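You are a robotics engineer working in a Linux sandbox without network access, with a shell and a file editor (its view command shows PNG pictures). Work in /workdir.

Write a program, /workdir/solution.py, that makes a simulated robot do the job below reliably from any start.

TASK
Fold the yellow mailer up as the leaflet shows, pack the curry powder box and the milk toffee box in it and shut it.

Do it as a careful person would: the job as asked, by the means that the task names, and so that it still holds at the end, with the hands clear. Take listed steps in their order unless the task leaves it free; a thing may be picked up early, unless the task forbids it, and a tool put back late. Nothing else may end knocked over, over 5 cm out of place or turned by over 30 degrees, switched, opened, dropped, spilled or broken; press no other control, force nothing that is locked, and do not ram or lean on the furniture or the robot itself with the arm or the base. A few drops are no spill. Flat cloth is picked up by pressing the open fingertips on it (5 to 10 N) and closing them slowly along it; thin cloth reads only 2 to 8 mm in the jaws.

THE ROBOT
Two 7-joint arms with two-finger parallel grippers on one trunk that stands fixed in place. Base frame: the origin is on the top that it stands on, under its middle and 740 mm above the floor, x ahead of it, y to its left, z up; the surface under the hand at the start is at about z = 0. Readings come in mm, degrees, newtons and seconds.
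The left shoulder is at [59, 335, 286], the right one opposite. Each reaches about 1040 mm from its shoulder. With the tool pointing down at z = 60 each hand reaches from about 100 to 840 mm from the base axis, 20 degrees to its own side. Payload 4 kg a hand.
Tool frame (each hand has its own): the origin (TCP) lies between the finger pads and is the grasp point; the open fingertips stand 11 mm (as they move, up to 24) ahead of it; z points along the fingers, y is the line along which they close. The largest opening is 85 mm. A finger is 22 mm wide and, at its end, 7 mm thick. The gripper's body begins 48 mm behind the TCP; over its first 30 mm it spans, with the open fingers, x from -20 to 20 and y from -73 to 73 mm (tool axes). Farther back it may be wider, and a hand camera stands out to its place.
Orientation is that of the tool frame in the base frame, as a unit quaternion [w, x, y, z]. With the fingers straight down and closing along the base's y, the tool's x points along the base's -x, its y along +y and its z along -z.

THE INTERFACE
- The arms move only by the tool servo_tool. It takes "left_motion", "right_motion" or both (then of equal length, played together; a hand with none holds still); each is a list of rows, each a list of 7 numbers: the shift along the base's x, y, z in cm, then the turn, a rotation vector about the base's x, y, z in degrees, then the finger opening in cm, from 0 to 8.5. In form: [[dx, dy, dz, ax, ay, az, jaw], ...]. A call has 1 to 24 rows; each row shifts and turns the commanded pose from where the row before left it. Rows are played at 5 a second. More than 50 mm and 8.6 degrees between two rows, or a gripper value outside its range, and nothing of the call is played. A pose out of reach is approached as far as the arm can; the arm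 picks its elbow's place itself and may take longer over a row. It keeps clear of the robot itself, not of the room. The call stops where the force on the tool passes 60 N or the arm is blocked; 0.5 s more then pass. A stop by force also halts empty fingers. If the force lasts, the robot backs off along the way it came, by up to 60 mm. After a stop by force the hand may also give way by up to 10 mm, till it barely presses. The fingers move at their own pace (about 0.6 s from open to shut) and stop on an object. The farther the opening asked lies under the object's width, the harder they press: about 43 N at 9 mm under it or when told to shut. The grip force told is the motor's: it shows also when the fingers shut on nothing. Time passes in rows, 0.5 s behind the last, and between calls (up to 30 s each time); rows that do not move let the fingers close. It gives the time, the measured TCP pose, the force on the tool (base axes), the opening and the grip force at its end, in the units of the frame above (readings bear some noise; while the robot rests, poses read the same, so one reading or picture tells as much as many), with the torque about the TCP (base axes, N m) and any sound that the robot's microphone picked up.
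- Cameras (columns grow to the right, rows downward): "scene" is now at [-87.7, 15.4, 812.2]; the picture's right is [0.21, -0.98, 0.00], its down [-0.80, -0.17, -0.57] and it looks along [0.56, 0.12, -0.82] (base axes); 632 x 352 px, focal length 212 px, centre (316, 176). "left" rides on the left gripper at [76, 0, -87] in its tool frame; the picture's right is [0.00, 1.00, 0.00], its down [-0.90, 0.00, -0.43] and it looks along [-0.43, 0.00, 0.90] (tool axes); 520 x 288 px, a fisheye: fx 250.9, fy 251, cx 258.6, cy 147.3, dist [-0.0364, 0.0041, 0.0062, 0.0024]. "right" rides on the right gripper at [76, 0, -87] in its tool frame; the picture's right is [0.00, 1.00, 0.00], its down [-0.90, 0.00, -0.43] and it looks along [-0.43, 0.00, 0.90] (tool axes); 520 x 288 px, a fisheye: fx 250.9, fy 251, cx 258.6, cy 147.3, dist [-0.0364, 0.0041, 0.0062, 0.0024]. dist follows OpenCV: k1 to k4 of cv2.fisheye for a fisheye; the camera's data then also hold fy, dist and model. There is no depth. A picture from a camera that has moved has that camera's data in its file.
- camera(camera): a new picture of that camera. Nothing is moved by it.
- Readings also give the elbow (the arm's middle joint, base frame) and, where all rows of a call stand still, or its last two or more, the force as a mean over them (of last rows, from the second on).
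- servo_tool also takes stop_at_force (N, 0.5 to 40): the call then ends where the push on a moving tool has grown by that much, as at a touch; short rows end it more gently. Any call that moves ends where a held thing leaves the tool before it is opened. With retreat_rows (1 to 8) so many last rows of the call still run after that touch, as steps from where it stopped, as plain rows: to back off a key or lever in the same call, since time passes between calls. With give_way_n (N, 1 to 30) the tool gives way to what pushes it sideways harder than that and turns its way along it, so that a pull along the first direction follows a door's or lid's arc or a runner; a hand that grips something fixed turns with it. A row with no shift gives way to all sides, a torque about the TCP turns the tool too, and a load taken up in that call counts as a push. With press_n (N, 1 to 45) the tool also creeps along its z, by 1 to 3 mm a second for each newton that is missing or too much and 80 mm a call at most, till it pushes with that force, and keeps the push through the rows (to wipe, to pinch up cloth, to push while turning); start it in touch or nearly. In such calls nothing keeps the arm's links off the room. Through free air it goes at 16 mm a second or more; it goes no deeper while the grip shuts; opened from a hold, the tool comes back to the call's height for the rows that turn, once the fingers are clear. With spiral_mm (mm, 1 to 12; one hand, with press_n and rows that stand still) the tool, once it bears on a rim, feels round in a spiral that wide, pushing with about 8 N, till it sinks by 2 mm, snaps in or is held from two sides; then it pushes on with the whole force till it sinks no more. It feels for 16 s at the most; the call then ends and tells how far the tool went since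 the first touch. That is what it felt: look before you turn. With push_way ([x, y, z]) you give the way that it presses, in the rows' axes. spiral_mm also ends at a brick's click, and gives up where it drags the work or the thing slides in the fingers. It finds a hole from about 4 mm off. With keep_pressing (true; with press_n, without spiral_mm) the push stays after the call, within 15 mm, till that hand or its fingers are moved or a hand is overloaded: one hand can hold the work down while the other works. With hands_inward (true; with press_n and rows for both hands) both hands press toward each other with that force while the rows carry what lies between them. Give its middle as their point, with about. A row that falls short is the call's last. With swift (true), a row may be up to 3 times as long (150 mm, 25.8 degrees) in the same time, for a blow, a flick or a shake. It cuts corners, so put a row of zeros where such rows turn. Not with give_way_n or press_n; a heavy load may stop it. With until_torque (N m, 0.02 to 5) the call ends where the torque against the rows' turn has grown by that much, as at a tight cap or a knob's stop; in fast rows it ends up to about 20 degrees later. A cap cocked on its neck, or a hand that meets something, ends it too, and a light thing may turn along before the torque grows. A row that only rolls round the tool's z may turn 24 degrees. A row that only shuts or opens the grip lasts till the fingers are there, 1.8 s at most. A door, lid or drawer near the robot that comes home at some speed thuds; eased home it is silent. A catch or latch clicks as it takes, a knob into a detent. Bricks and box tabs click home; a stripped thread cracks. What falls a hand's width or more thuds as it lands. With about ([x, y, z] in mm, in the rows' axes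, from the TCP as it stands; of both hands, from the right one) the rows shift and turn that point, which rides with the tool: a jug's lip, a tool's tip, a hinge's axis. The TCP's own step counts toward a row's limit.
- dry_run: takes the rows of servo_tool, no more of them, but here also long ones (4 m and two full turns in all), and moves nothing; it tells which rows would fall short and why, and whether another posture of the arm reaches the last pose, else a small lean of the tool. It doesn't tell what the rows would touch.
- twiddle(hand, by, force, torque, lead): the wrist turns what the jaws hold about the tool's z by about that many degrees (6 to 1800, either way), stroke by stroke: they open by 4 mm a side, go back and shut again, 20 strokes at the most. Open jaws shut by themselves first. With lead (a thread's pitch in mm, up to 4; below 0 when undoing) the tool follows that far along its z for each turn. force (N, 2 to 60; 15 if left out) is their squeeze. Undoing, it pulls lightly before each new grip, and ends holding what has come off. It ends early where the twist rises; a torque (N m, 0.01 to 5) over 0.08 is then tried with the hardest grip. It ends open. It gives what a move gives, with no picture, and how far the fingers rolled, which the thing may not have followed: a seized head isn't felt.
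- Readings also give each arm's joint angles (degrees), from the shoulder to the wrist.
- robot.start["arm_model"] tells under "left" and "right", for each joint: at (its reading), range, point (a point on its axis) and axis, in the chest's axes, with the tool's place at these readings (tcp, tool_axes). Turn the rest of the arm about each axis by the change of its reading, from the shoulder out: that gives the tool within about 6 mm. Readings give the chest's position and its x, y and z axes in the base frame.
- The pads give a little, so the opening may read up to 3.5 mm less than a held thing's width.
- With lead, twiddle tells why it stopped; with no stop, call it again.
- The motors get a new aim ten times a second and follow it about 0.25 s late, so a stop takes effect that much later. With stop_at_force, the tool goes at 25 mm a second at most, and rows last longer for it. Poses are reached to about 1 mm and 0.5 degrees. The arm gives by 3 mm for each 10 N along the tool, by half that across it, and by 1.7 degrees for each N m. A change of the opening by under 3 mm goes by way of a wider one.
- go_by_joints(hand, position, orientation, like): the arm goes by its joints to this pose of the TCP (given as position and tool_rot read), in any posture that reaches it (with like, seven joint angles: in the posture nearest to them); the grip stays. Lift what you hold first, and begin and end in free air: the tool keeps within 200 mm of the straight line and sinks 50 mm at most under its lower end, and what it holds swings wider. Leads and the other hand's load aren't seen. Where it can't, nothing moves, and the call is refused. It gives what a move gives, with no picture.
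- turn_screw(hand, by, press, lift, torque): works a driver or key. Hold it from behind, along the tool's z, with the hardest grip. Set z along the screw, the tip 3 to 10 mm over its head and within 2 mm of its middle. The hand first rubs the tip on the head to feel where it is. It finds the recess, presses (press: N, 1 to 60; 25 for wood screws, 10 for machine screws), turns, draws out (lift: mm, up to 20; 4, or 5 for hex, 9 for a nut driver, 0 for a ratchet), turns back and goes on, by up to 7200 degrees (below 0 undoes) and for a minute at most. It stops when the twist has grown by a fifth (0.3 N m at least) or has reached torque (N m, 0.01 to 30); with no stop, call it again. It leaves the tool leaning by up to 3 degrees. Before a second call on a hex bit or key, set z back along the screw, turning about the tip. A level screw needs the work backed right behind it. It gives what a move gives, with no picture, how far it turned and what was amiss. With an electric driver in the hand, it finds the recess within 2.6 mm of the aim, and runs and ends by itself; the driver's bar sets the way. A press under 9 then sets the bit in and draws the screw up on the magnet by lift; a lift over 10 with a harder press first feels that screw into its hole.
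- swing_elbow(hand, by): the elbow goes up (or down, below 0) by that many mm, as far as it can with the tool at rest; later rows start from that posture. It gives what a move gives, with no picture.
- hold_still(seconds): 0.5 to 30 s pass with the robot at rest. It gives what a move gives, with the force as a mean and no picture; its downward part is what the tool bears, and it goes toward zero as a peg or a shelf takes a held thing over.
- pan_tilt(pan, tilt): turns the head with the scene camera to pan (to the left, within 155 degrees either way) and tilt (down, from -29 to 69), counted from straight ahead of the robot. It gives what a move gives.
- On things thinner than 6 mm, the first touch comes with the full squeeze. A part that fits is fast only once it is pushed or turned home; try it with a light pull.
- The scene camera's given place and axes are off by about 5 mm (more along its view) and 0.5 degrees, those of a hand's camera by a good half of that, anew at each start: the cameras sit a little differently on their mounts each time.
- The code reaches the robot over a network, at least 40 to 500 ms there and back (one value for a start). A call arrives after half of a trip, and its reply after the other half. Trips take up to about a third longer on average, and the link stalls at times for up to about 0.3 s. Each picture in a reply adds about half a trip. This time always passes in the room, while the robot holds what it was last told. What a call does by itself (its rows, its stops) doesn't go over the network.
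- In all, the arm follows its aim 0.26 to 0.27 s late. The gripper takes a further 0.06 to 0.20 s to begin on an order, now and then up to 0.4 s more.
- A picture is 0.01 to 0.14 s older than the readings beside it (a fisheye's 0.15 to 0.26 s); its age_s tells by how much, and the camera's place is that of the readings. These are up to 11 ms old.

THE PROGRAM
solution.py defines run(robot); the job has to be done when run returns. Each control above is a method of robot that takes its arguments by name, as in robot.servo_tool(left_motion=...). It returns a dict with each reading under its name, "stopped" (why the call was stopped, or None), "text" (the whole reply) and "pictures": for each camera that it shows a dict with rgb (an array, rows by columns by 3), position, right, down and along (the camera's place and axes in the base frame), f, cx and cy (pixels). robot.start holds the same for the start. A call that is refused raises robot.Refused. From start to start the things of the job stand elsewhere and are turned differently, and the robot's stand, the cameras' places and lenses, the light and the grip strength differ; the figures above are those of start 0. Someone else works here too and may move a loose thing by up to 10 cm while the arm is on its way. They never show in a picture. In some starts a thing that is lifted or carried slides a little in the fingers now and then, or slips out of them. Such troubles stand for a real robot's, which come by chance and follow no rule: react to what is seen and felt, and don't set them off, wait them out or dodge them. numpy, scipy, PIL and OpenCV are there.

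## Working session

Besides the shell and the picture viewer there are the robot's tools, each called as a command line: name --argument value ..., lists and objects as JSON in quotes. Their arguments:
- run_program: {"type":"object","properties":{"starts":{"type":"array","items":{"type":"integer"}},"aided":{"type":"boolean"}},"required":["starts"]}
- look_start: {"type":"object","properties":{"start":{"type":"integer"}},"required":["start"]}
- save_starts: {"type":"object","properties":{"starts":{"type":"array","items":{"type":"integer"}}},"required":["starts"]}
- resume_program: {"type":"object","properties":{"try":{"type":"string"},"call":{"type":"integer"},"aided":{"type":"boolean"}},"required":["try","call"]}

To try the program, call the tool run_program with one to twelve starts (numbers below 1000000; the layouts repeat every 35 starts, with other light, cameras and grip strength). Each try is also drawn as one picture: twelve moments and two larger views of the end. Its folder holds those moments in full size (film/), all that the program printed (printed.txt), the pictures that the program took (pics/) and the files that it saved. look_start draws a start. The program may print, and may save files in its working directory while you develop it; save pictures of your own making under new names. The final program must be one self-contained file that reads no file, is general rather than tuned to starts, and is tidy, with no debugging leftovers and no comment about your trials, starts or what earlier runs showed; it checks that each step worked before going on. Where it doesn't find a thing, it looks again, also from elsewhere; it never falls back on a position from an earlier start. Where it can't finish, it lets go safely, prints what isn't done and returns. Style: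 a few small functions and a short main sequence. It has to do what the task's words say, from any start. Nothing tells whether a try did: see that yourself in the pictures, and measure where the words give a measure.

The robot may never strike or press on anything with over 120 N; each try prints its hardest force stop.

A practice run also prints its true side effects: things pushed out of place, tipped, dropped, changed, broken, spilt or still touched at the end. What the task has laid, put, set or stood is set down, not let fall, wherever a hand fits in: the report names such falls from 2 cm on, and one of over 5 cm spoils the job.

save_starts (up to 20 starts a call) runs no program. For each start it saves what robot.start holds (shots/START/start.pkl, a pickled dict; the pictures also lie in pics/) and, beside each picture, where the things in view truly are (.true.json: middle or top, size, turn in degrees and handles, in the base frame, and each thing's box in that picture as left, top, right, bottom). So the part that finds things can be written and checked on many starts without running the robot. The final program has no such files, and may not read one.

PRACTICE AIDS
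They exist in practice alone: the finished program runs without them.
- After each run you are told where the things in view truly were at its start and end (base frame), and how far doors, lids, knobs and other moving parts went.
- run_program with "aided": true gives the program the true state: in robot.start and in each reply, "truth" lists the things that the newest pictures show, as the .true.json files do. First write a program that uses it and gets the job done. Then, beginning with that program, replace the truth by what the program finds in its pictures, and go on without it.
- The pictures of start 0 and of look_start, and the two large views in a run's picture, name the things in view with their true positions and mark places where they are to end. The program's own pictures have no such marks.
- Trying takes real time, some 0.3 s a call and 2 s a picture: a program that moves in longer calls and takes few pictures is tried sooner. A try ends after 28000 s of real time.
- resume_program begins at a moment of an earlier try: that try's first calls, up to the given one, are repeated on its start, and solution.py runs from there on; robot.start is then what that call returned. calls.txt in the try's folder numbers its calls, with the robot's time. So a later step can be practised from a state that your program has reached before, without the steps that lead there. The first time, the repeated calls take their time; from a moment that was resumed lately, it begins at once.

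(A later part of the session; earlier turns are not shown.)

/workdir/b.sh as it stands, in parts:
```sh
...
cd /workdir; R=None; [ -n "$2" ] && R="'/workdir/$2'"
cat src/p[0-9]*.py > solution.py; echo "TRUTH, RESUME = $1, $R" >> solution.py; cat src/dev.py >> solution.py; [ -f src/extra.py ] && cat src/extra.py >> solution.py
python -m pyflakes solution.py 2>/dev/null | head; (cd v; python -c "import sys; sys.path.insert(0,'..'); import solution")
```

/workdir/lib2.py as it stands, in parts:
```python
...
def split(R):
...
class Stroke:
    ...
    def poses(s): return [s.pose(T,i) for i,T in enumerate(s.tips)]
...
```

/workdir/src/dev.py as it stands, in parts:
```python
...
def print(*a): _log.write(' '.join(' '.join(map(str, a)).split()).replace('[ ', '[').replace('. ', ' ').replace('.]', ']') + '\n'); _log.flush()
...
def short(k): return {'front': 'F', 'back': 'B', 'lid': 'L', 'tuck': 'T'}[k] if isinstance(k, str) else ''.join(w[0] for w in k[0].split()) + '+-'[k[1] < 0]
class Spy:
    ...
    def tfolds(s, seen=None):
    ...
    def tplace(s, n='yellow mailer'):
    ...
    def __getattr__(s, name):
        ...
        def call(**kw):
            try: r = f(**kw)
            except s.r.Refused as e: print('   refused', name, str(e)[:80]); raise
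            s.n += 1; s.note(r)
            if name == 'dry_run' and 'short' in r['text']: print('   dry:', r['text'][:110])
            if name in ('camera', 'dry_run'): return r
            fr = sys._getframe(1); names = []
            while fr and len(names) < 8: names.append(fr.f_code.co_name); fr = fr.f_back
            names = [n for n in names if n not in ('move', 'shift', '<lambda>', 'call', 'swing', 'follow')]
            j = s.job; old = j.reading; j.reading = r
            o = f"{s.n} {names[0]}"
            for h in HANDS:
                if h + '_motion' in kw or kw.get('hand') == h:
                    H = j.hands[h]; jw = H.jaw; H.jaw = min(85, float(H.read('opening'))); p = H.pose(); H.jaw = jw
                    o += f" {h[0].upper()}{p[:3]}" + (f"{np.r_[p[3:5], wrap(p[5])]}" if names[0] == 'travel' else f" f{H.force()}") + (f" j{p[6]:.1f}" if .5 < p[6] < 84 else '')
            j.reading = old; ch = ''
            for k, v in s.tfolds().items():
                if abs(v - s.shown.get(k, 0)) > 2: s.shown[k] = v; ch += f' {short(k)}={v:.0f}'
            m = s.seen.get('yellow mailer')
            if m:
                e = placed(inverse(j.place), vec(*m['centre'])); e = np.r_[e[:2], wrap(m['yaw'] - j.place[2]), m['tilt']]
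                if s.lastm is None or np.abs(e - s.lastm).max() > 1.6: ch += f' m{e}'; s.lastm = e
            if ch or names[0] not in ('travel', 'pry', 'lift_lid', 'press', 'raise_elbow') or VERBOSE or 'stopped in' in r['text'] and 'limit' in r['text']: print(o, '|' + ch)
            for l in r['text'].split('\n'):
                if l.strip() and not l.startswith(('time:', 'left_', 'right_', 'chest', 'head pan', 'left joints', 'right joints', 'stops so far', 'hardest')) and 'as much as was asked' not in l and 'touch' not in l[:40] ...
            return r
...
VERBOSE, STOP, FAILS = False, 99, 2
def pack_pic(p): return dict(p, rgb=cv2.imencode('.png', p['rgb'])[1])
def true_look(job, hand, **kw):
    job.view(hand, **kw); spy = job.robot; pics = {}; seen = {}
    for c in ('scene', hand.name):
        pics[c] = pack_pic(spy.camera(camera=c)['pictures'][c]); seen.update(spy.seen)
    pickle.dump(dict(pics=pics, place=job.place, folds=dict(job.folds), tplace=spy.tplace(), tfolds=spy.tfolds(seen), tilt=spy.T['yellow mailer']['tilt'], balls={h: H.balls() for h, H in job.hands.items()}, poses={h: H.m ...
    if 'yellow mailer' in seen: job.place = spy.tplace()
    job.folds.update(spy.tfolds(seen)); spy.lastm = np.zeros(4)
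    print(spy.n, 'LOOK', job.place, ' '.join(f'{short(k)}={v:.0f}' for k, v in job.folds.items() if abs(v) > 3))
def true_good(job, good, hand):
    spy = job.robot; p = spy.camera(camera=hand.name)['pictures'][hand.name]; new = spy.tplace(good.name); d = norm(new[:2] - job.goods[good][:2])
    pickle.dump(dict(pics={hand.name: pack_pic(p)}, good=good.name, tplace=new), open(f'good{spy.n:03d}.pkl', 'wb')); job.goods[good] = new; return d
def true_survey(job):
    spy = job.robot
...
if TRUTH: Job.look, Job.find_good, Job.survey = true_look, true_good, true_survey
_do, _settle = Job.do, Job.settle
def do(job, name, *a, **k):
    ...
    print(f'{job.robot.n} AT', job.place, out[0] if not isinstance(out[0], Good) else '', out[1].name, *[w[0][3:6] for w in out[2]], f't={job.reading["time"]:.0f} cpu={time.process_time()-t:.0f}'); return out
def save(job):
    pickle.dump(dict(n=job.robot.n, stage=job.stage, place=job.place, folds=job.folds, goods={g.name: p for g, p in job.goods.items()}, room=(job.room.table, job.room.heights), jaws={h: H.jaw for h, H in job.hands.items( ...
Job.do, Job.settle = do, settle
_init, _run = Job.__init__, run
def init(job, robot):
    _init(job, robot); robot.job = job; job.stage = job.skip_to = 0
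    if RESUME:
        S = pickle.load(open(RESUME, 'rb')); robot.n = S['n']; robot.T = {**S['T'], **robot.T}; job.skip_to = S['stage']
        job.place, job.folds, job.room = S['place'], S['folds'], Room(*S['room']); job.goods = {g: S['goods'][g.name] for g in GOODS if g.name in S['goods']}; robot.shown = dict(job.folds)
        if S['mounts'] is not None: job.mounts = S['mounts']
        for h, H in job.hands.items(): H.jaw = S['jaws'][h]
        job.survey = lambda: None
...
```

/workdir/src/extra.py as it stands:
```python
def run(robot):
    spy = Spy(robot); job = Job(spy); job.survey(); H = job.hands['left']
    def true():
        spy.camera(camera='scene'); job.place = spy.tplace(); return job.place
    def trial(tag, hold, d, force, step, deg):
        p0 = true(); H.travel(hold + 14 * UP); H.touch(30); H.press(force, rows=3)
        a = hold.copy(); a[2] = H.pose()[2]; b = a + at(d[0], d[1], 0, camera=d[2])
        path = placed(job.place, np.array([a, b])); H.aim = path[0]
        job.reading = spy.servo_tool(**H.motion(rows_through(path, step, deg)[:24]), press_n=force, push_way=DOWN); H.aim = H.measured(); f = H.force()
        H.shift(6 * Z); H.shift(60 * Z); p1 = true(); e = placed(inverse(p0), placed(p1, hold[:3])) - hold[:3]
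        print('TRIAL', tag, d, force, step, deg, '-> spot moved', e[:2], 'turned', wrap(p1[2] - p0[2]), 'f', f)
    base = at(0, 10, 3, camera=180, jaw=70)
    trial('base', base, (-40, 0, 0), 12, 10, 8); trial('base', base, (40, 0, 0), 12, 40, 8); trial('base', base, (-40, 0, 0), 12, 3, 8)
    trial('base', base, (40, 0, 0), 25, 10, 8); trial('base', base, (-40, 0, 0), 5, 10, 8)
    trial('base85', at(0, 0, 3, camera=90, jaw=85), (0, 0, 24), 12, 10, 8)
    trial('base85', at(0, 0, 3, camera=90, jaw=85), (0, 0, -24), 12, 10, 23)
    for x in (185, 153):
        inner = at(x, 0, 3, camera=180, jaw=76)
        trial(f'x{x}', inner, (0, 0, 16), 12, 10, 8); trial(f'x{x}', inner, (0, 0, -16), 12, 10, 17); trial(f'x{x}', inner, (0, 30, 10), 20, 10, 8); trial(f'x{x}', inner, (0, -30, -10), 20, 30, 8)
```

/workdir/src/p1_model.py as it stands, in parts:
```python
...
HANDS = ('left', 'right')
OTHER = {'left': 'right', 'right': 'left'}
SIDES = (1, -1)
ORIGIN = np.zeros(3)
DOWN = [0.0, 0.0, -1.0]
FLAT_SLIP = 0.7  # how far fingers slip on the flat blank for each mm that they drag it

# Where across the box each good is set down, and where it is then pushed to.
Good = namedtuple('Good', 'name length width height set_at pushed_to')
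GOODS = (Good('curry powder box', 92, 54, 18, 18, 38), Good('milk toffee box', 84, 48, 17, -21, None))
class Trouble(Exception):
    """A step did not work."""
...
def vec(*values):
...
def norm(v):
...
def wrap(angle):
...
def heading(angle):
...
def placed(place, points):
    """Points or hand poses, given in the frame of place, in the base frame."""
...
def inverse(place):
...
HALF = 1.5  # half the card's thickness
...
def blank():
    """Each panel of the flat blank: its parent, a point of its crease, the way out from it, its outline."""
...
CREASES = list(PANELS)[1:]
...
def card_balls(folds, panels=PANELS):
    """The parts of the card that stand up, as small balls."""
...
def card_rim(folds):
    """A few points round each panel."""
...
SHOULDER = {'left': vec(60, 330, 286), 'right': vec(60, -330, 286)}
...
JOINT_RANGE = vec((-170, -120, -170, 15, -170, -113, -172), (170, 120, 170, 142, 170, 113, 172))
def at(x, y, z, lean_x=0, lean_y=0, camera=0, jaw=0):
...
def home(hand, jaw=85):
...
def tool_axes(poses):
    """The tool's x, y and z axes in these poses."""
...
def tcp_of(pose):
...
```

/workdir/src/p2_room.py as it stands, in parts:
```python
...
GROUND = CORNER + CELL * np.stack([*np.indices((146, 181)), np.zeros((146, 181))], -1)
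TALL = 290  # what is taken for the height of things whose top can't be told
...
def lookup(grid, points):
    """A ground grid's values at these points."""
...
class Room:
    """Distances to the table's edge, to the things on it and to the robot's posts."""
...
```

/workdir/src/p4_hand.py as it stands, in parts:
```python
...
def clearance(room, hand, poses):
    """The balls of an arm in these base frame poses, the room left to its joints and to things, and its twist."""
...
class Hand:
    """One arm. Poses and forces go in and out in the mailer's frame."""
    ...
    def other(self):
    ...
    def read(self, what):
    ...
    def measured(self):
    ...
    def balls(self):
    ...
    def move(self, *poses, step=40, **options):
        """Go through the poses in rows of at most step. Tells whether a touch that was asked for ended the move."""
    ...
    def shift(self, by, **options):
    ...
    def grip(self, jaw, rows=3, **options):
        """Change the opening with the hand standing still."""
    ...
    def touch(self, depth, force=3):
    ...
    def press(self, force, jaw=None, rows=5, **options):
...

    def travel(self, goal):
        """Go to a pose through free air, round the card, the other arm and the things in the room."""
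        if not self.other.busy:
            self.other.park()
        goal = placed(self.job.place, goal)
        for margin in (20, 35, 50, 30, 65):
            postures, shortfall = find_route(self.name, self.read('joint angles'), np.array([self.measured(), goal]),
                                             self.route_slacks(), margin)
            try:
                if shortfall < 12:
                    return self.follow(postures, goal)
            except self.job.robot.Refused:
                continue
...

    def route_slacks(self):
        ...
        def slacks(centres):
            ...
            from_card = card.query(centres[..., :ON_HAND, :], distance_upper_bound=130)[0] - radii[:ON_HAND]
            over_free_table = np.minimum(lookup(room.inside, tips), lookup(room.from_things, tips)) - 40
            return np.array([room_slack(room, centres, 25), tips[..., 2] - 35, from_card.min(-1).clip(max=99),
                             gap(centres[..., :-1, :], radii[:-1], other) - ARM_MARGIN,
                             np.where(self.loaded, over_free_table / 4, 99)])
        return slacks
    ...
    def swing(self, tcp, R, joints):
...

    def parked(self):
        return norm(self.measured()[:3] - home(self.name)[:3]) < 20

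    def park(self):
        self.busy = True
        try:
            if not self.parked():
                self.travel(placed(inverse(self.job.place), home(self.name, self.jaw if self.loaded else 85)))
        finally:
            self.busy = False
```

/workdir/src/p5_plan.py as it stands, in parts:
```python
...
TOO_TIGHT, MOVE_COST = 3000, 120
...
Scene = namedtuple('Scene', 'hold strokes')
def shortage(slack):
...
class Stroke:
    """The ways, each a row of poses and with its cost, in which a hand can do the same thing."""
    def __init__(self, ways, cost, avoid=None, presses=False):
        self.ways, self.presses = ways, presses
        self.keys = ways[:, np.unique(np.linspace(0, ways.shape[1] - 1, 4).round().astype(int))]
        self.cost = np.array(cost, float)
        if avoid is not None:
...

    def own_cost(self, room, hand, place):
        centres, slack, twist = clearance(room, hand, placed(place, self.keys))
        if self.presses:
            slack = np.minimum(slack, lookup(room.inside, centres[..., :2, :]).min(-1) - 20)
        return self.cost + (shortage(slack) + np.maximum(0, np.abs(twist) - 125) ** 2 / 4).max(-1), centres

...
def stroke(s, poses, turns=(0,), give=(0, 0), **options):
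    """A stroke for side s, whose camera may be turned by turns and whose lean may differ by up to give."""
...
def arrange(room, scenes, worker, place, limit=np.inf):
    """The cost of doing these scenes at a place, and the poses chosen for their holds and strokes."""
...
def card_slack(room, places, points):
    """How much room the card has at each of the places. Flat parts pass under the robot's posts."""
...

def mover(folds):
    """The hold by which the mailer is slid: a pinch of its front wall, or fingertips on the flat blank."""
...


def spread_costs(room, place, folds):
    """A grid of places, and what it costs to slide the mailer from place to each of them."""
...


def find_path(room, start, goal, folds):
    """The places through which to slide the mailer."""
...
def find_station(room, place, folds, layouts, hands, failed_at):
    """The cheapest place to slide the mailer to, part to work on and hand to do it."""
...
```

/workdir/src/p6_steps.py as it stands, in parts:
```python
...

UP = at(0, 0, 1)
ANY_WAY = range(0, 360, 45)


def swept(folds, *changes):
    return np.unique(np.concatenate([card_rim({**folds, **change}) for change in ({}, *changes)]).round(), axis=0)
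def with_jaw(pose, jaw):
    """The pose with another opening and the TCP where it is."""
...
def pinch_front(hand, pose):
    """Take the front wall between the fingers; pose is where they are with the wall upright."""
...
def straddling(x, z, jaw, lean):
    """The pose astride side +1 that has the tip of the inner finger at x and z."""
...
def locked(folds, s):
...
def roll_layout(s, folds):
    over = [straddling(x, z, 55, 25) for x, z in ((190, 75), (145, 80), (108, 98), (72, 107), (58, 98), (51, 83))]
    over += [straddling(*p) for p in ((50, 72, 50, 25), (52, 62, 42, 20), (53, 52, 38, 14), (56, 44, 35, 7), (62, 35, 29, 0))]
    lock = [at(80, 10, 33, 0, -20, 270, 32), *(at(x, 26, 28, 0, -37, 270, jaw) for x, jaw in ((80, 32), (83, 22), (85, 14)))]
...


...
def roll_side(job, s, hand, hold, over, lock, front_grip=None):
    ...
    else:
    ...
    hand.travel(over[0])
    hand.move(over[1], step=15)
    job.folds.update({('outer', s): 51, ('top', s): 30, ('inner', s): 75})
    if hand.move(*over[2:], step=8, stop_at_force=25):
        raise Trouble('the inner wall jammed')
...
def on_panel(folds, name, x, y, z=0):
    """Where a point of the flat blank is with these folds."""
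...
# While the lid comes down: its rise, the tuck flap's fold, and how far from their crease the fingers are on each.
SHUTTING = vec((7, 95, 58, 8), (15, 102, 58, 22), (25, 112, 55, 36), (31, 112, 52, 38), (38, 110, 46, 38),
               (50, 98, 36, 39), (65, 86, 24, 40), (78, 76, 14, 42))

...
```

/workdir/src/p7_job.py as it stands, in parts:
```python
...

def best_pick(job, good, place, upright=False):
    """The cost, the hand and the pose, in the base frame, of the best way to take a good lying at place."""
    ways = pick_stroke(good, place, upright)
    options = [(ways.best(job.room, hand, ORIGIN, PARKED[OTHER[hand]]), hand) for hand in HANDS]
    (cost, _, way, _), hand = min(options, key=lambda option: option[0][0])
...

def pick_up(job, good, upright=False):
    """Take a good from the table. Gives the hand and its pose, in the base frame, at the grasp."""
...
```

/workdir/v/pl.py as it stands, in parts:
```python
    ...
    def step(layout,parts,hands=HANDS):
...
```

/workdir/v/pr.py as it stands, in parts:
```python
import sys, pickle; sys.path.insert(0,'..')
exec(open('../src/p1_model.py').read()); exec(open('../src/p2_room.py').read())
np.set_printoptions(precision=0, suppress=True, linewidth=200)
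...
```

run_program --starts '[3]' --aided true

```text
start 3: the program ran to its end; ended at 186 s after 163 calls; force stops 0; side effects: none; picture: runs/078_start3/film.png
truly, at the start (base frame, mm): yellow mailer middle [537.0, 423.0, 2.0], turned -175.0 degrees; curry powder box middle [851.0, 400.0, 9.0], turned -31.0 degrees; yellow mailer inside top [538.0, 419.0, 3.0], turned -175.0 degrees; milk toffee box middle [282.0, 203.0, 9.0], turned -18.0 degrees; yellow mailer right front ear middle [423.0, 493.0, 2.0], turned to -0.0 degrees (shut 90.0, open 0.0); yellow mailer front wall middle [530.0, 504.0, 2.0], turned to 0.0 degrees (shut 90.0, open 0.0); leaflet middle [530.0, 46.0, 133.0], turned 180.0 degrees; yellow mailer right outer wall middle [419.0, 412.0, 2.0], turned to -0.0 degrees (shut 90.0, open 0.0); yellow mailer left front ear middle [637.0, 513.0, 2.0], turned to -0.0 degrees (shut 90.0, open 0.0); yellow mailer right wall top middle [385.0, 408.0, 2.0], turned to -0.0 degrees (shut 90.0, open 0.0); yellow mailer right inner wall middle [352.0, 405.0, 2.0], turned to -0.0 degrees (shut 90.0, open 0.0); yellow mailer left outer wall middle [656.0, 434.0, 2.0], turned to -0.0 degrees (shut 90.0, open 0.0); yellow mailer right back ear middle [438.0, 333.0, 2.0], turned to 0.0 degrees (shut 90.0, open 0.0); yellow mailer back wall middle [545.0, 341.0, 2.0], turned to -0.0 degrees (shut 90.0, open 0.0); yellow mailer left wall top middle [690.0, 437.0, 2.0], turned to -0.0 degrees (shut 90.0, open 0.0); leaflet middle [530.0, -162.0, 133.0], turned 0.0 degrees
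truly, at the end (base frame, mm): yellow mailer middle [559.0, 435.0, 2.0], turned -171.0 degrees; curry powder box middle [851.0, 400.0, 9.0], turned -31.0 degrees; yellow mailer inside top [560.0, 431.0, 3.0], turned -171.0 degrees; milk toffee box middle [282.0, 203.0, 9.0], turned -18.0 degrees; yellow mailer right wall top middle [408.0, 411.0, 2.0], turned to 0.4 degrees (shut 90.0, open 0.0); yellow mailer right outer wall middle [442.0, 416.0, 2.0], turned to -0.0 degrees (shut 90.0, open 0.0); yellow mailer right inner wall middle [376.0, 406.0, 2.0], turned to 0.1 degrees (shut 90.0, open 0.0); yellow mailer right front ear middle [441.0, 498.0, 2.0], turned to 0.4 degrees (shut 90.0, open 0.0); yellow mailer right back ear middle [466.0, 338.0, 2.0], turned to 0.4 degrees (shut 90.0, open 0.0); yellow mailer front wall middle [547.0, 515.0, 2.0], turned to 0.3 degrees (shut 90.0, open 0.0); yellow mailer back wall middle [572.0, 353.0, 2.0], turned to -0.0 degrees (shut 90.0, open 0.0); yellow mailer right lid wing middle [486.0, 259.0, 2.0], turned to 0.1 degrees (shut 90.0, open 0.0); yellow mailer lid middle [585.0, 274.0, 2.0], turned to 0.0 degrees (shut 90.0, open 0.0); yellow mailer left front ear middle [653.0, 531.0, 2.0], turned to 0.2 degrees (shut 90.0, open 0.0); yellow mailer left outer wall middle [677.0, 453.0, 2.0], turned to 0.0 degrees (shut 90.0, open 0.0); yellow mailer left back ear middle [678.0, 372.0, 2.0], turned to 0.3 degrees (shut 90.0, open 0.0)
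truly, parts that move: yellow mailer right front ear turns from 90 (shut) to 0 (open) degrees: -0 at the start, -0 to 0.4 on the way, 0.4 at the end; yellow mailer front wall turns from 90 (shut) to 0 (open) degrees: 0 at the start, 0 to 0.3 on the way, 0.3 at the end; yellow mailer right outer wall turns from 90 (shut) to 0 (open) degrees: -0 at the start, -0.1 to 0.6 on the way, -0 at the end; yellow mailer left front ear turns from 90 (shut) to 0 (open) degrees: -0 at the start, -0 to 0.2 on the way, 0.2 at the end; yellow mailer right wall top turns from 90 (shut) to 0 (open) degrees: -0 at the start, -0.5 to 0.5 on the way, 0.4 at the end; yellow mailer right inner wall turns from 90 (shut) to 0 (open) degrees: -0 at the start, -0 to 0.5 on the way, 0.1 at the end; yellow mailer left outer wall turns from 90 (shut) to 0 (open) degrees: -0 at the start, -0 to 0.2 on the way, 0 at the end; yellow mailer right back ear turns from 90 (shut) to 0 (open) degrees: 0 at the start, 0 to 0.4 on the way, 0.4 at the end
```

```bash
cd /workdir; grep -E "TRIAL|>>|Error|Trouble" runs/078_start3/log.txt | cut -c1-150
```

```text
TRIAL base (-40, 0, 0) 12 10 8 -> spot moved [-26 0] turned 0.0 f [4 1 10]
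TRIAL base (40, 0, 0) 12 40 8 -> spot moved [22 -1] turned 1.0 f [-3 1 8]
TRIAL base (-40, 0, 0) 12 3 8 -> spot moved [-26 -0] turned -1.0 f [3 -0 9]
TRIAL base (40, 0, 0) 25 10 8 -> spot moved [23 -1] turned 1.0 f [-5 -0 17]
TRIAL base (-40, 0, 0) 5 10 8 -> spot moved [-22 -1] turned 1.0 f [3 -0 7]
TRIAL base85 (0, 0, 24) 12 10 8 -> spot moved [-1 0] turned 0.0 f [1 0 11]
TRIAL base85 (0, 0, -24) 12 10 23 -> spot moved [2 1] turned 0.0 f [-1 -1 10]
TRIAL x185 (0, 0, 16) 12 10 8 -> spot moved [-0 -1] turned 7.0 f [-1 -0 9]
TRIAL x185 (0, 0, -16) 12 10 17 -> spot moved [1 -1] turned -6.0 f [-1 0 11]
TRIAL x185 (0, 30, 10) 20 10 8 -> spot moved [-1 20] turned 7.0 f [-1 -7 16]
TRIAL x185 (0, -30, -10) 20 30 8 -> spot moved [-1 -22] turned -7.0 f [-3 7 17]
TRIAL x153 (0, 0, 16) 12 10 8 -> spot moved [-0 2] turned 5.0 f [-2 -2 11]
TRIAL x153 (0, 0, -16) 12 10 17 -> spot moved [2 0] turned -4.0 f [-2 1 12]
TRIAL x153 (0, 30, 10) 20 10 8 -> spot moved [0 17] turned 5.0 f [-1 -8 18]
TRIAL x153 (0, -30, -10) 20 30 8 -> spot moved [-1 -18] turned -5.0 f [-2 4 17]
```

```bash
cd /workdir; python - <<'E'
s=open('src/p1_model.py').read()
s=s.replace("FLAT_SLIP = 0.7  #","FLAT_SLIP = 0.6  #")
open('src/p1_model.py','w').write(s)

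s=open('src/p4_hand.py').read()
s=s.replace('''    def travel(self, goal):
        """Go to a pose through free air, round the card, the other arm and the things in the room."""
        if not self.other.busy:
            self.other.park()
        goal = placed(self.job.place, goal)
''','''    def travel(self, goal):
        if not self.other.busy:
            self.other.park()
        self.go(placed(self.job.place, goal))

    def go(self, goal):
        """Go to a base frame pose through free air, round the card, the other arm and the things in the room."""
''')
s=s.replace("""            over_free_table = np.minimum(lookup(room.inside, tips), lookup(room.from_things, tips)) - 40
""","""            low_over_table = np.minimum.reduce([lookup(room.inside, tips) - 40, lookup(room.from_things, tips) - 30,
                                                150 - tips[..., 2]])
""").replace("np.where(self.loaded, over_free_table / 4, 99)","np.where(self.loaded, low_over_table, 99)")
a=s.index("    def parked(")
s=s[:a]+'''    def park(self):
        """Go home; where the other hand is in the way, that goes first."""
        if norm(self.measured()[:3] - home(self.name)[:3]) > 20:
            try:
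                self.go(home(self.name))
            except Trouble:
                self.other.go(home(self.other.name))
                self.go(home(self.name))

    def let_go(self):
        """Open the fingers if they hold something, and lift them clear."""
        if self.read('opening') > self.jaw + 1.5:
            self.grip(min(85, self.read('opening') + 24))
        if self.busy or self.pose()[2] < 70:
            try:
                self.shift(6 * Z)
                self.shift(max(20, 85 - self.pose()[2]) * Z)
            except Trouble:
                above = self.measured() + 60 * UP
                self.swing(*tcp_of(above), self.read('joint angles').clip(*JOINT_RANGE))
        self.busy = self.loaded = False
'''
open('src/p4_hand.py','w').write(s)

s=open('src/p5_plan.py').read()
s=s.replace("""        if self.presses:
            slack = np.minimum(slack, lookup(room.inside, centres[..., :2, :]).min(-1) - 20)
""","""        twist = np.unwrap(twist, period=360)
        if self.presses:
            slack = np.minimum(slack, lookup(room.inside, centres[..., :2, :]).min(-1) - 20)
        slack = np.minimum(slack, 2 * (165 - np.abs(twist)))
""")
s=s.replace("np.linspace(0, ways.shape[1] - 1, 4)","np.linspace(0, ways.shape[1] - 1, 4)")
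a=s.index("def mover("); b=s.index("def spread_costs")
s=s[:a]+'''def mover(folds, turning=False):
    """The hold by which the mailer is slid: a pinch of its front wall, or fingertips on the flat blank.

    Pressed on its large base the blank hardly turns; pressed on a small panel it does."""
    if folds['front'] > 50:
        return stroke(1, [at(0, -51.5, 30)], (0, 180), (20, 0))
    holds = [at(0, 10, 3, camera=camera, jaw=70) for camera in ANY_WAY]
    holds += [at(185 * s, 0, 3, camera=camera, jaw=62) for s in SIDES for camera in (0, 180)] * turning
    return Stroke(np.array(holds)[:, None], [400 * turning * (hold[0] == 0) for hold in holds], presses=True)


'''+s[b:]
open('src/p5_plan.py','w').write(s)

s=open('src/p6_steps.py').read()
s=s.replace("""SHUTTING = vec((7, 95, 58, 8), (15, 102, 58, 22), (25, 112, 55, 36), (31, 112, 52, 38), (38, 110, 46, 38),
               (50, 98, 36, 39), (65, 86, 24, 40), (78, 76, 14, 42))""","""SHUTTING = vec((7, 95, 58, 8), (14, 103, 58, 20), (20, 110, 57, 30), (26, 116, 55, 36), (32, 119, 52, 38), (39, 119, 46, 38),
               (50, 113, 36, 39), (65, 97, 24, 40), (78, 80, 14, 42))""")
s=s.replace("""    over = [straddling(x, z, 55, 25) for x, z in ((190, 75), (145, 80), (108, 98), (72, 107), (58, 98), (51, 83))]
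""","""    outer = min(45, folds['outer', s])
    x, _, z = on_panel({**folds, ('outer', 1): outer, ('top', 1): 0, ('inner', 1): 18}, ('inner', 1), 215, 0)
    under = [(x + 20, z - 24), (88.3, HALF) + 97 * heading(outer + 10), (135, 87)]
    over = [straddling(x, z, 55, min(25, z - 25)) for x, z in (*under, (108, 98), (72, 107), (58, 98), (51, 83))]
""")
s=s.replace("""    hand.move(over[1], step=15)
    job.folds.update({('outer', s): 51""","""    hand.move(*over[1:3], step=15)
    job.folds.update({('outer', s): 51""").replace("if hand.move(*over[2:], step=8, stop_at_force=25)","if hand.move(*over[3:], step=8, stop_at_force=25)")
s=s.replace("UP = at(0, 0, 1)\nANY_WAY = range(0, 360, 45)\n\n\n","\n")
open('src/p6_steps.py','w').write(s)
s=open('src/p1_model.py').read()
s=s.replace("DOWN = [0.0, 0.0, -1.0]\n","DOWN = [0.0, 0.0, -1.0]\nUP = np.eye(7)[2]\nANY_WAY = range(0, 360, 45)\n")
open('src/p1_model.py','w').write(s)

s=open('src/p7_job.py').read()
a=s.index("def pick_up(")
s=s[:a]+'''def holds_good(hand, good):
    return abs(hand.read('opening') - good.width) < 6


def pick_up(job, good, upright=False):
    """Take a good and lift it just off the table. Gives the hand and its pose, in the base frame, at the grasp."""
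    for _ in range(5):
        cost, hand, pose = best_pick(job, good, job.goods[good], upright)
        if cost > TOO_TIGHT:
            raise Trouble(f'the {good.name} is out of reach')
        hand.travel(placed(inverse(job.place), with_jaw(pose, 85) + 70 * UP))
        if job.find_good(good, hand) > 15:
            continue
        pose = best_pick(job, good, job.goods[good], upright, [hand.name])[2]
        local = placed(inverse(job.place), pose)
        hand.travel(with_jaw(local, 85) + 30 * UP)
        hand.move(with_jaw(local, 85), step=10, stop_at_force=10)
        if hand.pose()[2] < with_jaw(local, 85)[2] + 3:
            hand.grip(good.width - 12, 5)
            hand.shift(12 * Z)
            if holds_good(hand, good):
                hand.loaded = True
                return hand, pose
            hand.touch(12)
            hand.grip(85)
        hand.shift(50 * Z)
    raise Trouble(f'the {good.name} could not be picked up')


def release(hand, good, depth):
    """Open the fingers a little and draw them up."""
    hand.grip(good.width + 9, 4)
    hand.loaded = False
    hand.shift(depth * Z)


def check_held(job, hand, good):
    if not holds_good(hand, good):
        hand.loaded = False
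        job.goods[good] = hand.measured()[[0, 1, 5]]
        hand.shift(40 * Z)
        job.find_good(good, hand)
        raise Trouble(f'the {good.name} slipped out of the fingers')


def free_spot(job, hand, good, pose, zone):
    """The pose, in the base frame, of a spot clear of the zone that a straight, low way leads to."""
    room, spots = job.room, GROUND[::3, ::3].reshape(-1, 3)
    spots = spots[(np.minimum(lookup(room.inside, spots), lookup(room.from_things, spots)) > 65) & (norm(spots - pose[:3]) < 600)]
    standing = placed(job.place, card_balls(job.folds)[:, :3] * (1, 1, 0))[:-1]
    others = [np.r_[place[:2] + 25 * heading(way), 0] for other, place in job.goods.items() if other != good for way in ANY_WAY]
    standing = cKDTree(np.r_[standing, np.reshape(others, (-1, 3)), [(9999, 0, 0)]])
    lines = pose[:3] * (1, 1, 0) + (spots - pose[:3] * (1, 1, 0))[:, None] * np.linspace(0, 1, 12)[:, None]
    tight = np.minimum(standing.query(lines)[0] - 60, np.minimum(lookup(room.inside, lines), lookup(room.from_things, lines)) - 40)
    apart = np.minimum(cKDTree(zone * (1, 1, 0)).query(spots)[0], standing.query(spots)[0])
    cost = norm(spots[:, :2] - pose[:2]) / 4 + np.maximum(0, 160 - apart) + shortage(apart - 85)
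    cost += shortage(tight - tight[:, :1].clip(max=15) + 15).max(-1)
    few, turns = np.argsort(cost)[:150], np.arange(-90, 91, 30)
    there = placed(np.c_[np.zeros((7, 2)), turns], pose * (0, 0, 1, 1, 1, 1, 1))[:, None] + np.pad(spots[few], ((0, 0), (0, 4)))
    _, slack, twist = clearance(room, hand.name, np.linspace(pose, there, 5)[1:])
    cost = cost[few] + np.abs(turns)[:, None] / 3 + shortage(np.minimum(slack, 150 - np.abs(np.unwrap(twist, period=360, axis=0)))).max(0)
    upright = [there * (1, 1, 1, 0, 0, 1, 1) + at(0, 0, 0, camera=camera) for camera in (0, 180)]
    cost += shortage(np.max([clearance(room, name, poses)[1] for name in HANDS for poses in upright], 0) - 10)
    return there[np.unravel_index(cost.argmin(), cost.shape)]


def put_aside(job, good, zone):
    """Move a good, just over the table, to a spot clear of the zone where a hand can take it straight from above."""
    hand, pose = pick_up(job, good)
    there = free_spot(job, hand, good, pose, zone)
    hand.move(placed(inverse(job.place), np.r_[there[:6], hand.jaw]) + 12 * UP, step=25)
    check_held(job, hand, good)
    hand.touch(18, 4)
    job.goods[good] = there[[0, 1, 5]]
    release(hand, good, 45)


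def pack_layout(good, folds):
    strokes = [stroke(1, [at(good.set_at, 3, z, camera=270, jaw=good.width) for z in (85, 5)])]
    if good.pushed_to:
        strokes += [stroke(1, [at(x - good.width / 2 - 7, 3, 10, camera=270) for x in (good.set_at - 8, good.pushed_to)])]
    return [Scene(None, strokes)], swept(folds)


def lower_into_box(hand, floor):
    """Lower a held good to the floor; where one end meets a wall, move away from that and try again."""
    for _ in range(6):
        hand.touch(hand.pose()[2] - floor + 6, 3)
        if hand.pose()[2] < floor + 20:
            return True
        torque = placed((0, 0, -hand.job.place[2]), hand.read('ft_torque'))
        hand.shift(8 * Z)
        hand.shift(-3 * np.sign(torque[0]) * Y)
    return False


def pack_good(job, good, hand, place, nudge=None):
    """Set a good down across the box, as near its side as the hand fits in, and push it on to make room."""
    hand = pick_up(job, good, upright=True)[0]
    hand.travel(np.r_[place[0, :6], hand.jaw])
    check_held(job, hand, good)
    if not lower_into_box(hand, place[1, 2]):
        raise Trouble(f'the {good.name} did not go into the box')
    release(hand, good, 85)
    del job.goods[good]
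    if nudge is not None:
        hand.travel(nudge[0] + 40 * UP)
        hand.move(nudge[0], nudge[1], step=10, stop_at_force=8)
        hand.shift(vec(-5, 0, 70))


# ---------------------------------------------------------------- the job

Step = namedtuple('Step', 'name layout act parts')
EARS = [(name, s) for name in ('front ear', 'back ear') for s in SIDES]


def next_step(folds, goods):
    """The first step of the leaflet that is still to do, with the parts that need it."""
    def wall_down(wall):
        return folds[wall] < 55 and max(folds[f'{wall} ear', s] for s in SIDES) < 45

    loose = [s for s in SIDES if not locked(folds, s)]
    steps = (
        Step('folding the front wall', front_layout, fold_front, SIDES * wall_down('front')),
        Step('lifting the lid', lid_layout, lift_lid, SIDES * (folds['back'] < 22)),
        Step('folding the back wall', back_layout, fold_back, SIDES * wall_down('back')),
        Step('folding an ear', ear_layout, fold_ear, [ear for ear in EARS if folds[ear] < 62 and folds['outer', ear[1]] < 15]),
        Step('locking a side', roll_layout, roll_side, [s for s in loose if folds['outer', s] >= 15]),
        Step('raising a side', side_layout, raise_side, loose),
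        Step('packing', pack_layout, pack_good, list(goods)[:1]),
        Step('bending a wing', wing_layout, bend_wing, [s for s in SIDES if folds['wing', s] < 82]),
        Step('bending the tuck flap', tuck_layout, bend_tuck, SIDES * (folds['tuck'] < 35)),
        Step('shutting the lid', shut_layout, shut_lid, [1] * (folds['back'] + folds['lid'] < 172)))
    return next((step for step in steps if step.parts), None)


class Job:
    """The robot, and what is known of the room, the mailer and the goods."""

    def __init__(self, robot):
        self.robot, self.reading = robot, robot.start
        self.place, self.folds, self.goods = ORIGIN, dict.fromkeys(CREASES, 0.0), {}
        everywhere = np.ones(GROUND.shape[:2], bool)
        self.room = Room(everywhere, TALL * everywhere)
        self.hands = {name: Hand(self, name) for name in HANDS}

    def view(self, hand, unlike=(), target=(0, 10, 20), distance=190):
        """Bring a hand's camera over the mailer, at another bearing than these."""
        turns = [turned for turned in ANY_WAY if all(abs(wrap(turned - other)) > 70 for other in unlike)]
        ways = stroke(1, [at(0, 0, 0, 0, -15, jaw=85)], turns, (40, 30))
        ways = Stroke(ways.ways + np.pad(target - distance * tool_axes(ways.ways)[2], ((0, 0), (0, 0), (0, 4))),
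                      ways.cost, card_balls(self.folds))
        if not hand.other.busy:
            hand.other.park()
        hand.travel(ways.best(self.room, hand.name, self.place, hand.other.balls())[2][0])

    def drag(self, hand, hold, start, goal):
        """Drag the flat blank under two fingertips."""
        start, goal = placed(inverse(self.place), placed([start, goal], hold))
        lead = (goal - start) * FLAT_SLIP / 2
        hand.travel(start - lead + 14 * UP)
        hand.touch(30)
        hand.press(12, rows=2)
        hand.move(goal + lead + (hand.pose()[2] - goal[2]) * UP, step=10, press_n=12, push_way=DOWN)

    def slide(self, path):
        """Move the mailer along the first part of path, as far as one hold allows."""
        flat, turning = self.folds['front'] <= 50, abs(path[1, 2] - path[0, 2]) > 4
        holds = mover(self.folds, turning)
        if flat:
            path = path[:2] if turning else path[:5][np.abs(path[:5, 2] - path[0, 2]).cumsum() < 9 + 99 * (np.arange(len(path[:5])) < 2)]
        cost = np.array([[holds.own_cost(self.room, hand, place)[0] for place in path] for hand in HANDS])
        cost = np.maximum.accumulate(cost, 1)[:, 1:] - 100 * np.arange(len(path) - 1)[:, None]
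        index, last, way = np.unravel_index(cost.argmin(), cost.shape)
        hand, hold, path = self.hands[HANDS[index]], holds.ways[way, 0], path[:last + 2]
        if flat:
            self.drag(hand, hold, path[0], path[-1])
        else:
            pinch_front(hand, hold)
            hand.move(*placed(inverse(self.place), placed(path[1:], hold)), step=20)
            hand.grip(50)
        self.place, hand.busy = path[-1], False
        hand.shift(50 * Z)
        self.look(hand)

    def clear_goods(self, zone):
        for good, place in list(self.goods.items()):
            if norm(zone[:, :2] - place[:2]).min() < 80:
                put_aside(self, good, zone)

    def workers(self, step):
        """The hands that may do a step. A good to be packed is first brought to where one can take it from above."""
        if step.act is not pack_good:
            return HANDS
        good = step.parts[0]
        if best_pick(self, good, self.goods[good], upright=True)[0] > 200:
            put_aside(self, good, placed(self.place, card_rim(self.folds)))
        return [best_pick(self, good, self.goods[good], upright=True)[1].name]

    def settle(self, step, failed_at):
        """Bring the mailer to where a part of the step can be worked on. Gives that part, the hand and its poses."""
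        layouts = {part: step.layout(part, self.folds) for part in step.parts}
        _, goal, part, worker = find_station(self.room, self.place, self.folds, layouts, self.workers(step), failed_at)
        points = layouts[part][1]

        def judge(place):
            cost, ways = arrange(self.room, step.layout(part, self.folds)[0], worker, place)
            return cost + shortage(card_slack(self.room, place[None], points)[0]), ways

        best, ways = judge(goal)
        needed = placed(goal, np.r_[points[points[:, 2] < 30], np.concatenate(ways)[:, :3]])
        for _ in range(25):
            off = norm(goal[:2] - self.place[:2]) + 2 * abs(wrap(goal[2] - self.place[2]))
            cost, ways = judge(self.place)
            if off < 15 or off < 45 and cost < best + MOVE_COST:
                self.clear_goods(needed)
                return part, self.hands[worker], ways
            path, rim = find_path(self.room, self.place, goal, self.folds), card_rim(self.folds)
            self.clear_goods(np.concatenate([needed, *(placed(place, rim[rim[:, 2] < 30]) for place in path)]))
            self.slide(path)
        raise Trouble('the mailer would not move to where there is room')

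    def let_go(self):
        """Take the hands off the card; a good that is still held is set down beside the box."""
        for hand in self.hands.values():
            if hand.loaded:
                self.put_back(hand)
            hand.let_go()

    def put_back(self, hand):
        good = min(self.goods, key=lambda good: abs(good.width - hand.read('opening')))
        pose = best_pick(self, good, self.goods[good], hands=[hand.name])[2]
        hand.shift(max(0, 90 - hand.pose()[2]) * Z)
        hand.go(np.r_[pose[:6], hand.jaw] + 30 * UP)
        hand.touch(36, 4)
        release(hand, good, 45)

    def attempt(self, step, failed_at):
        """Do a step on one of its parts, and look at the outcome."""
        hand = min(self.hands.values(), key=lambda hand: norm(SHOULDER[hand.name][:2] - self.place[:2]))
        try:
            part, hand, ways = self.settle(step, failed_at)
            step.act(self, part, hand, *ways)
        except (Trouble, self.robot.Refused) as trouble:
            print(f'{step.name}: {trouble}')
        self.let_go()
        self.look(hand)

    def work(self):
        """Go through the steps; one that is not seen to have worked is done again, if need be at another place."""
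        failed_at = {}
        while step := next_step(self.folds, self.goods):
            failures = failed_at.setdefault((step.name, *step.parts), [])
            if len(failures) == 5:
                raise Trouble(f'{step.name} did not work')
            self.attempt(step, failures)
            failures.append(self.place)
'''
s=s.replace("def best_pick(job, good, place, upright=False):","def best_pick(job, good, place, upright=False, hands=HANDS):").replace("PARKED[OTHER[hand]]), hand) for hand in HANDS]","PARKED[OTHER[hand]]), hand) for hand in hands]")
s=s.replace("""            path = path[:2] if turning else path[:5][np.abs(path[:5, 2] - path[0, 2]).cumsum() < 9 + 99 * (np.arange(len(path[:5])) < 2)]""","""            path = path[:max(2, (np.abs(path[:5, 2] - path[0, 2]).cumsum() < 9).sum())]""")
s=s.replace("SIDES * wall_down('front')","SIDES if wall_down('front') else ()").replace("SIDES * wall_down('back')","SIDES if wall_down('back') else ()").replace("SIDES * (folds['back'] < 22)","SIDES if folds['back'] < 22 else ()").replace("SIDES * (folds['tuck'] < 35)","SIDES if folds['tuck'] < 35 else ()").replace("[1] * (folds['back'] + folds['lid'] < 172)","[1] if folds['back'] + folds['lid'] < 172 else ()")
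open('src/p7_job.py','w').write(s)
s=open('src/p5_plan.py').read()
s=s.replace("for camera in (0, 180)] * turning","for camera in (0, 180) if turning]")
open('src/p5_plan.py','w').write(s)
open('src/p8_main.py','w').write('''

def run(robot):
    job = Job(robot)
    try:
        job.survey()
        job.work()
    except (Trouble, robot.Refused) as trouble:
        print('Not finished:', trouble)
    try:
        job.let_go()
        for hand in job.hands.values():
            hand.park()
    except (Trouble, robot.Refused) as trouble:
        print('The hands are not parked:', trouble)
''')
s=open('src/dev.py').read()
a=s.index("def true_look"); b=s.index("def true_good")
s=s[:a]+'''def true_look(job, hand, **kw):
    spy = job.robot; pics = []; seen = {}; used = []; job.looked = getattr(job, 'looked', set())
    for i in range(1 if hand.name in job.looked else 3):
        job.view(hand, used, **kw); used.append(hand.pose()[5])
        for c in ('scene', hand.name)[i > 0:]:
            pics.append(dict(pack_pic(spy.camera(camera=c)['pictures'][c]), camera=c, balls={h: H.balls() for h, H in job.hands.items()}, poses={h: H.measured() for h, H in job.hands.items()})); seen.update(spy.seen)
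    job.looked.add(hand.name)
    pickle.dump(dict(pics=pics, place=job.place, folds=dict(job.folds), tplace=spy.tplace(), tfolds=spy.tfolds(seen), tilt=spy.T['yellow mailer']['tilt'], goods={g.name: spy.tplace(g.name) for g in GOODS if g.name in spy.T}), open(f'look{spy.n:04d}.pkl', 'wb'))
    if 'yellow mailer' in seen: job.place = spy.tplace()
    job.folds.update(spy.tfolds(seen)); spy.lastm = np.zeros(4)
    print(spy.n, 'LOOK', job.place, ' '.join(f'{short(k)}={v:.0f}' for k, v in job.folds.items() if abs(v) > 3))
'''+s[b:]
a=s.index("_do, _settle ="); b=s.index("def save(job)")
s=s[:a]+'''_settle = Job.settle
def settle(job, step, failed_at):
    if len(failed_at) >= FAILS or step.name == STOP: raise SystemExit
    save(job); t = time.process_time(); out = _settle(job, step, failed_at); save(job)
    print(f'{job.robot.n} AT', step.name.split()[0][:4], step.name.split()[-1], job.place, out[0] if not isinstance(out[0], Good) else '', out[1].name, *[w[0][3:6] for w in out[2]], f't={job.reading["time"]:.0f} cpu={time.process_time()-t:.0f}'); return out
'''+s[b:]
s=s.replace("Job.do, Job.settle = do, settle","Job.settle = settle").replace("stage=job.stage, ","").replace("; job.stage = job.skip_to = 0","").replace("; job.skip_to = S['stage']","")
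s=s.replace("'swing', 'follow')]","'swing', 'follow', 'go')]").replace("names[0] not in ('travel',","names[0] not in ('travel', 'park', 'grip',")
open('src/dev.py','w').write(s)
E
echo "FAILS = 3" > src/extra.py; ./b.sh True
```

```text
(no output)
```

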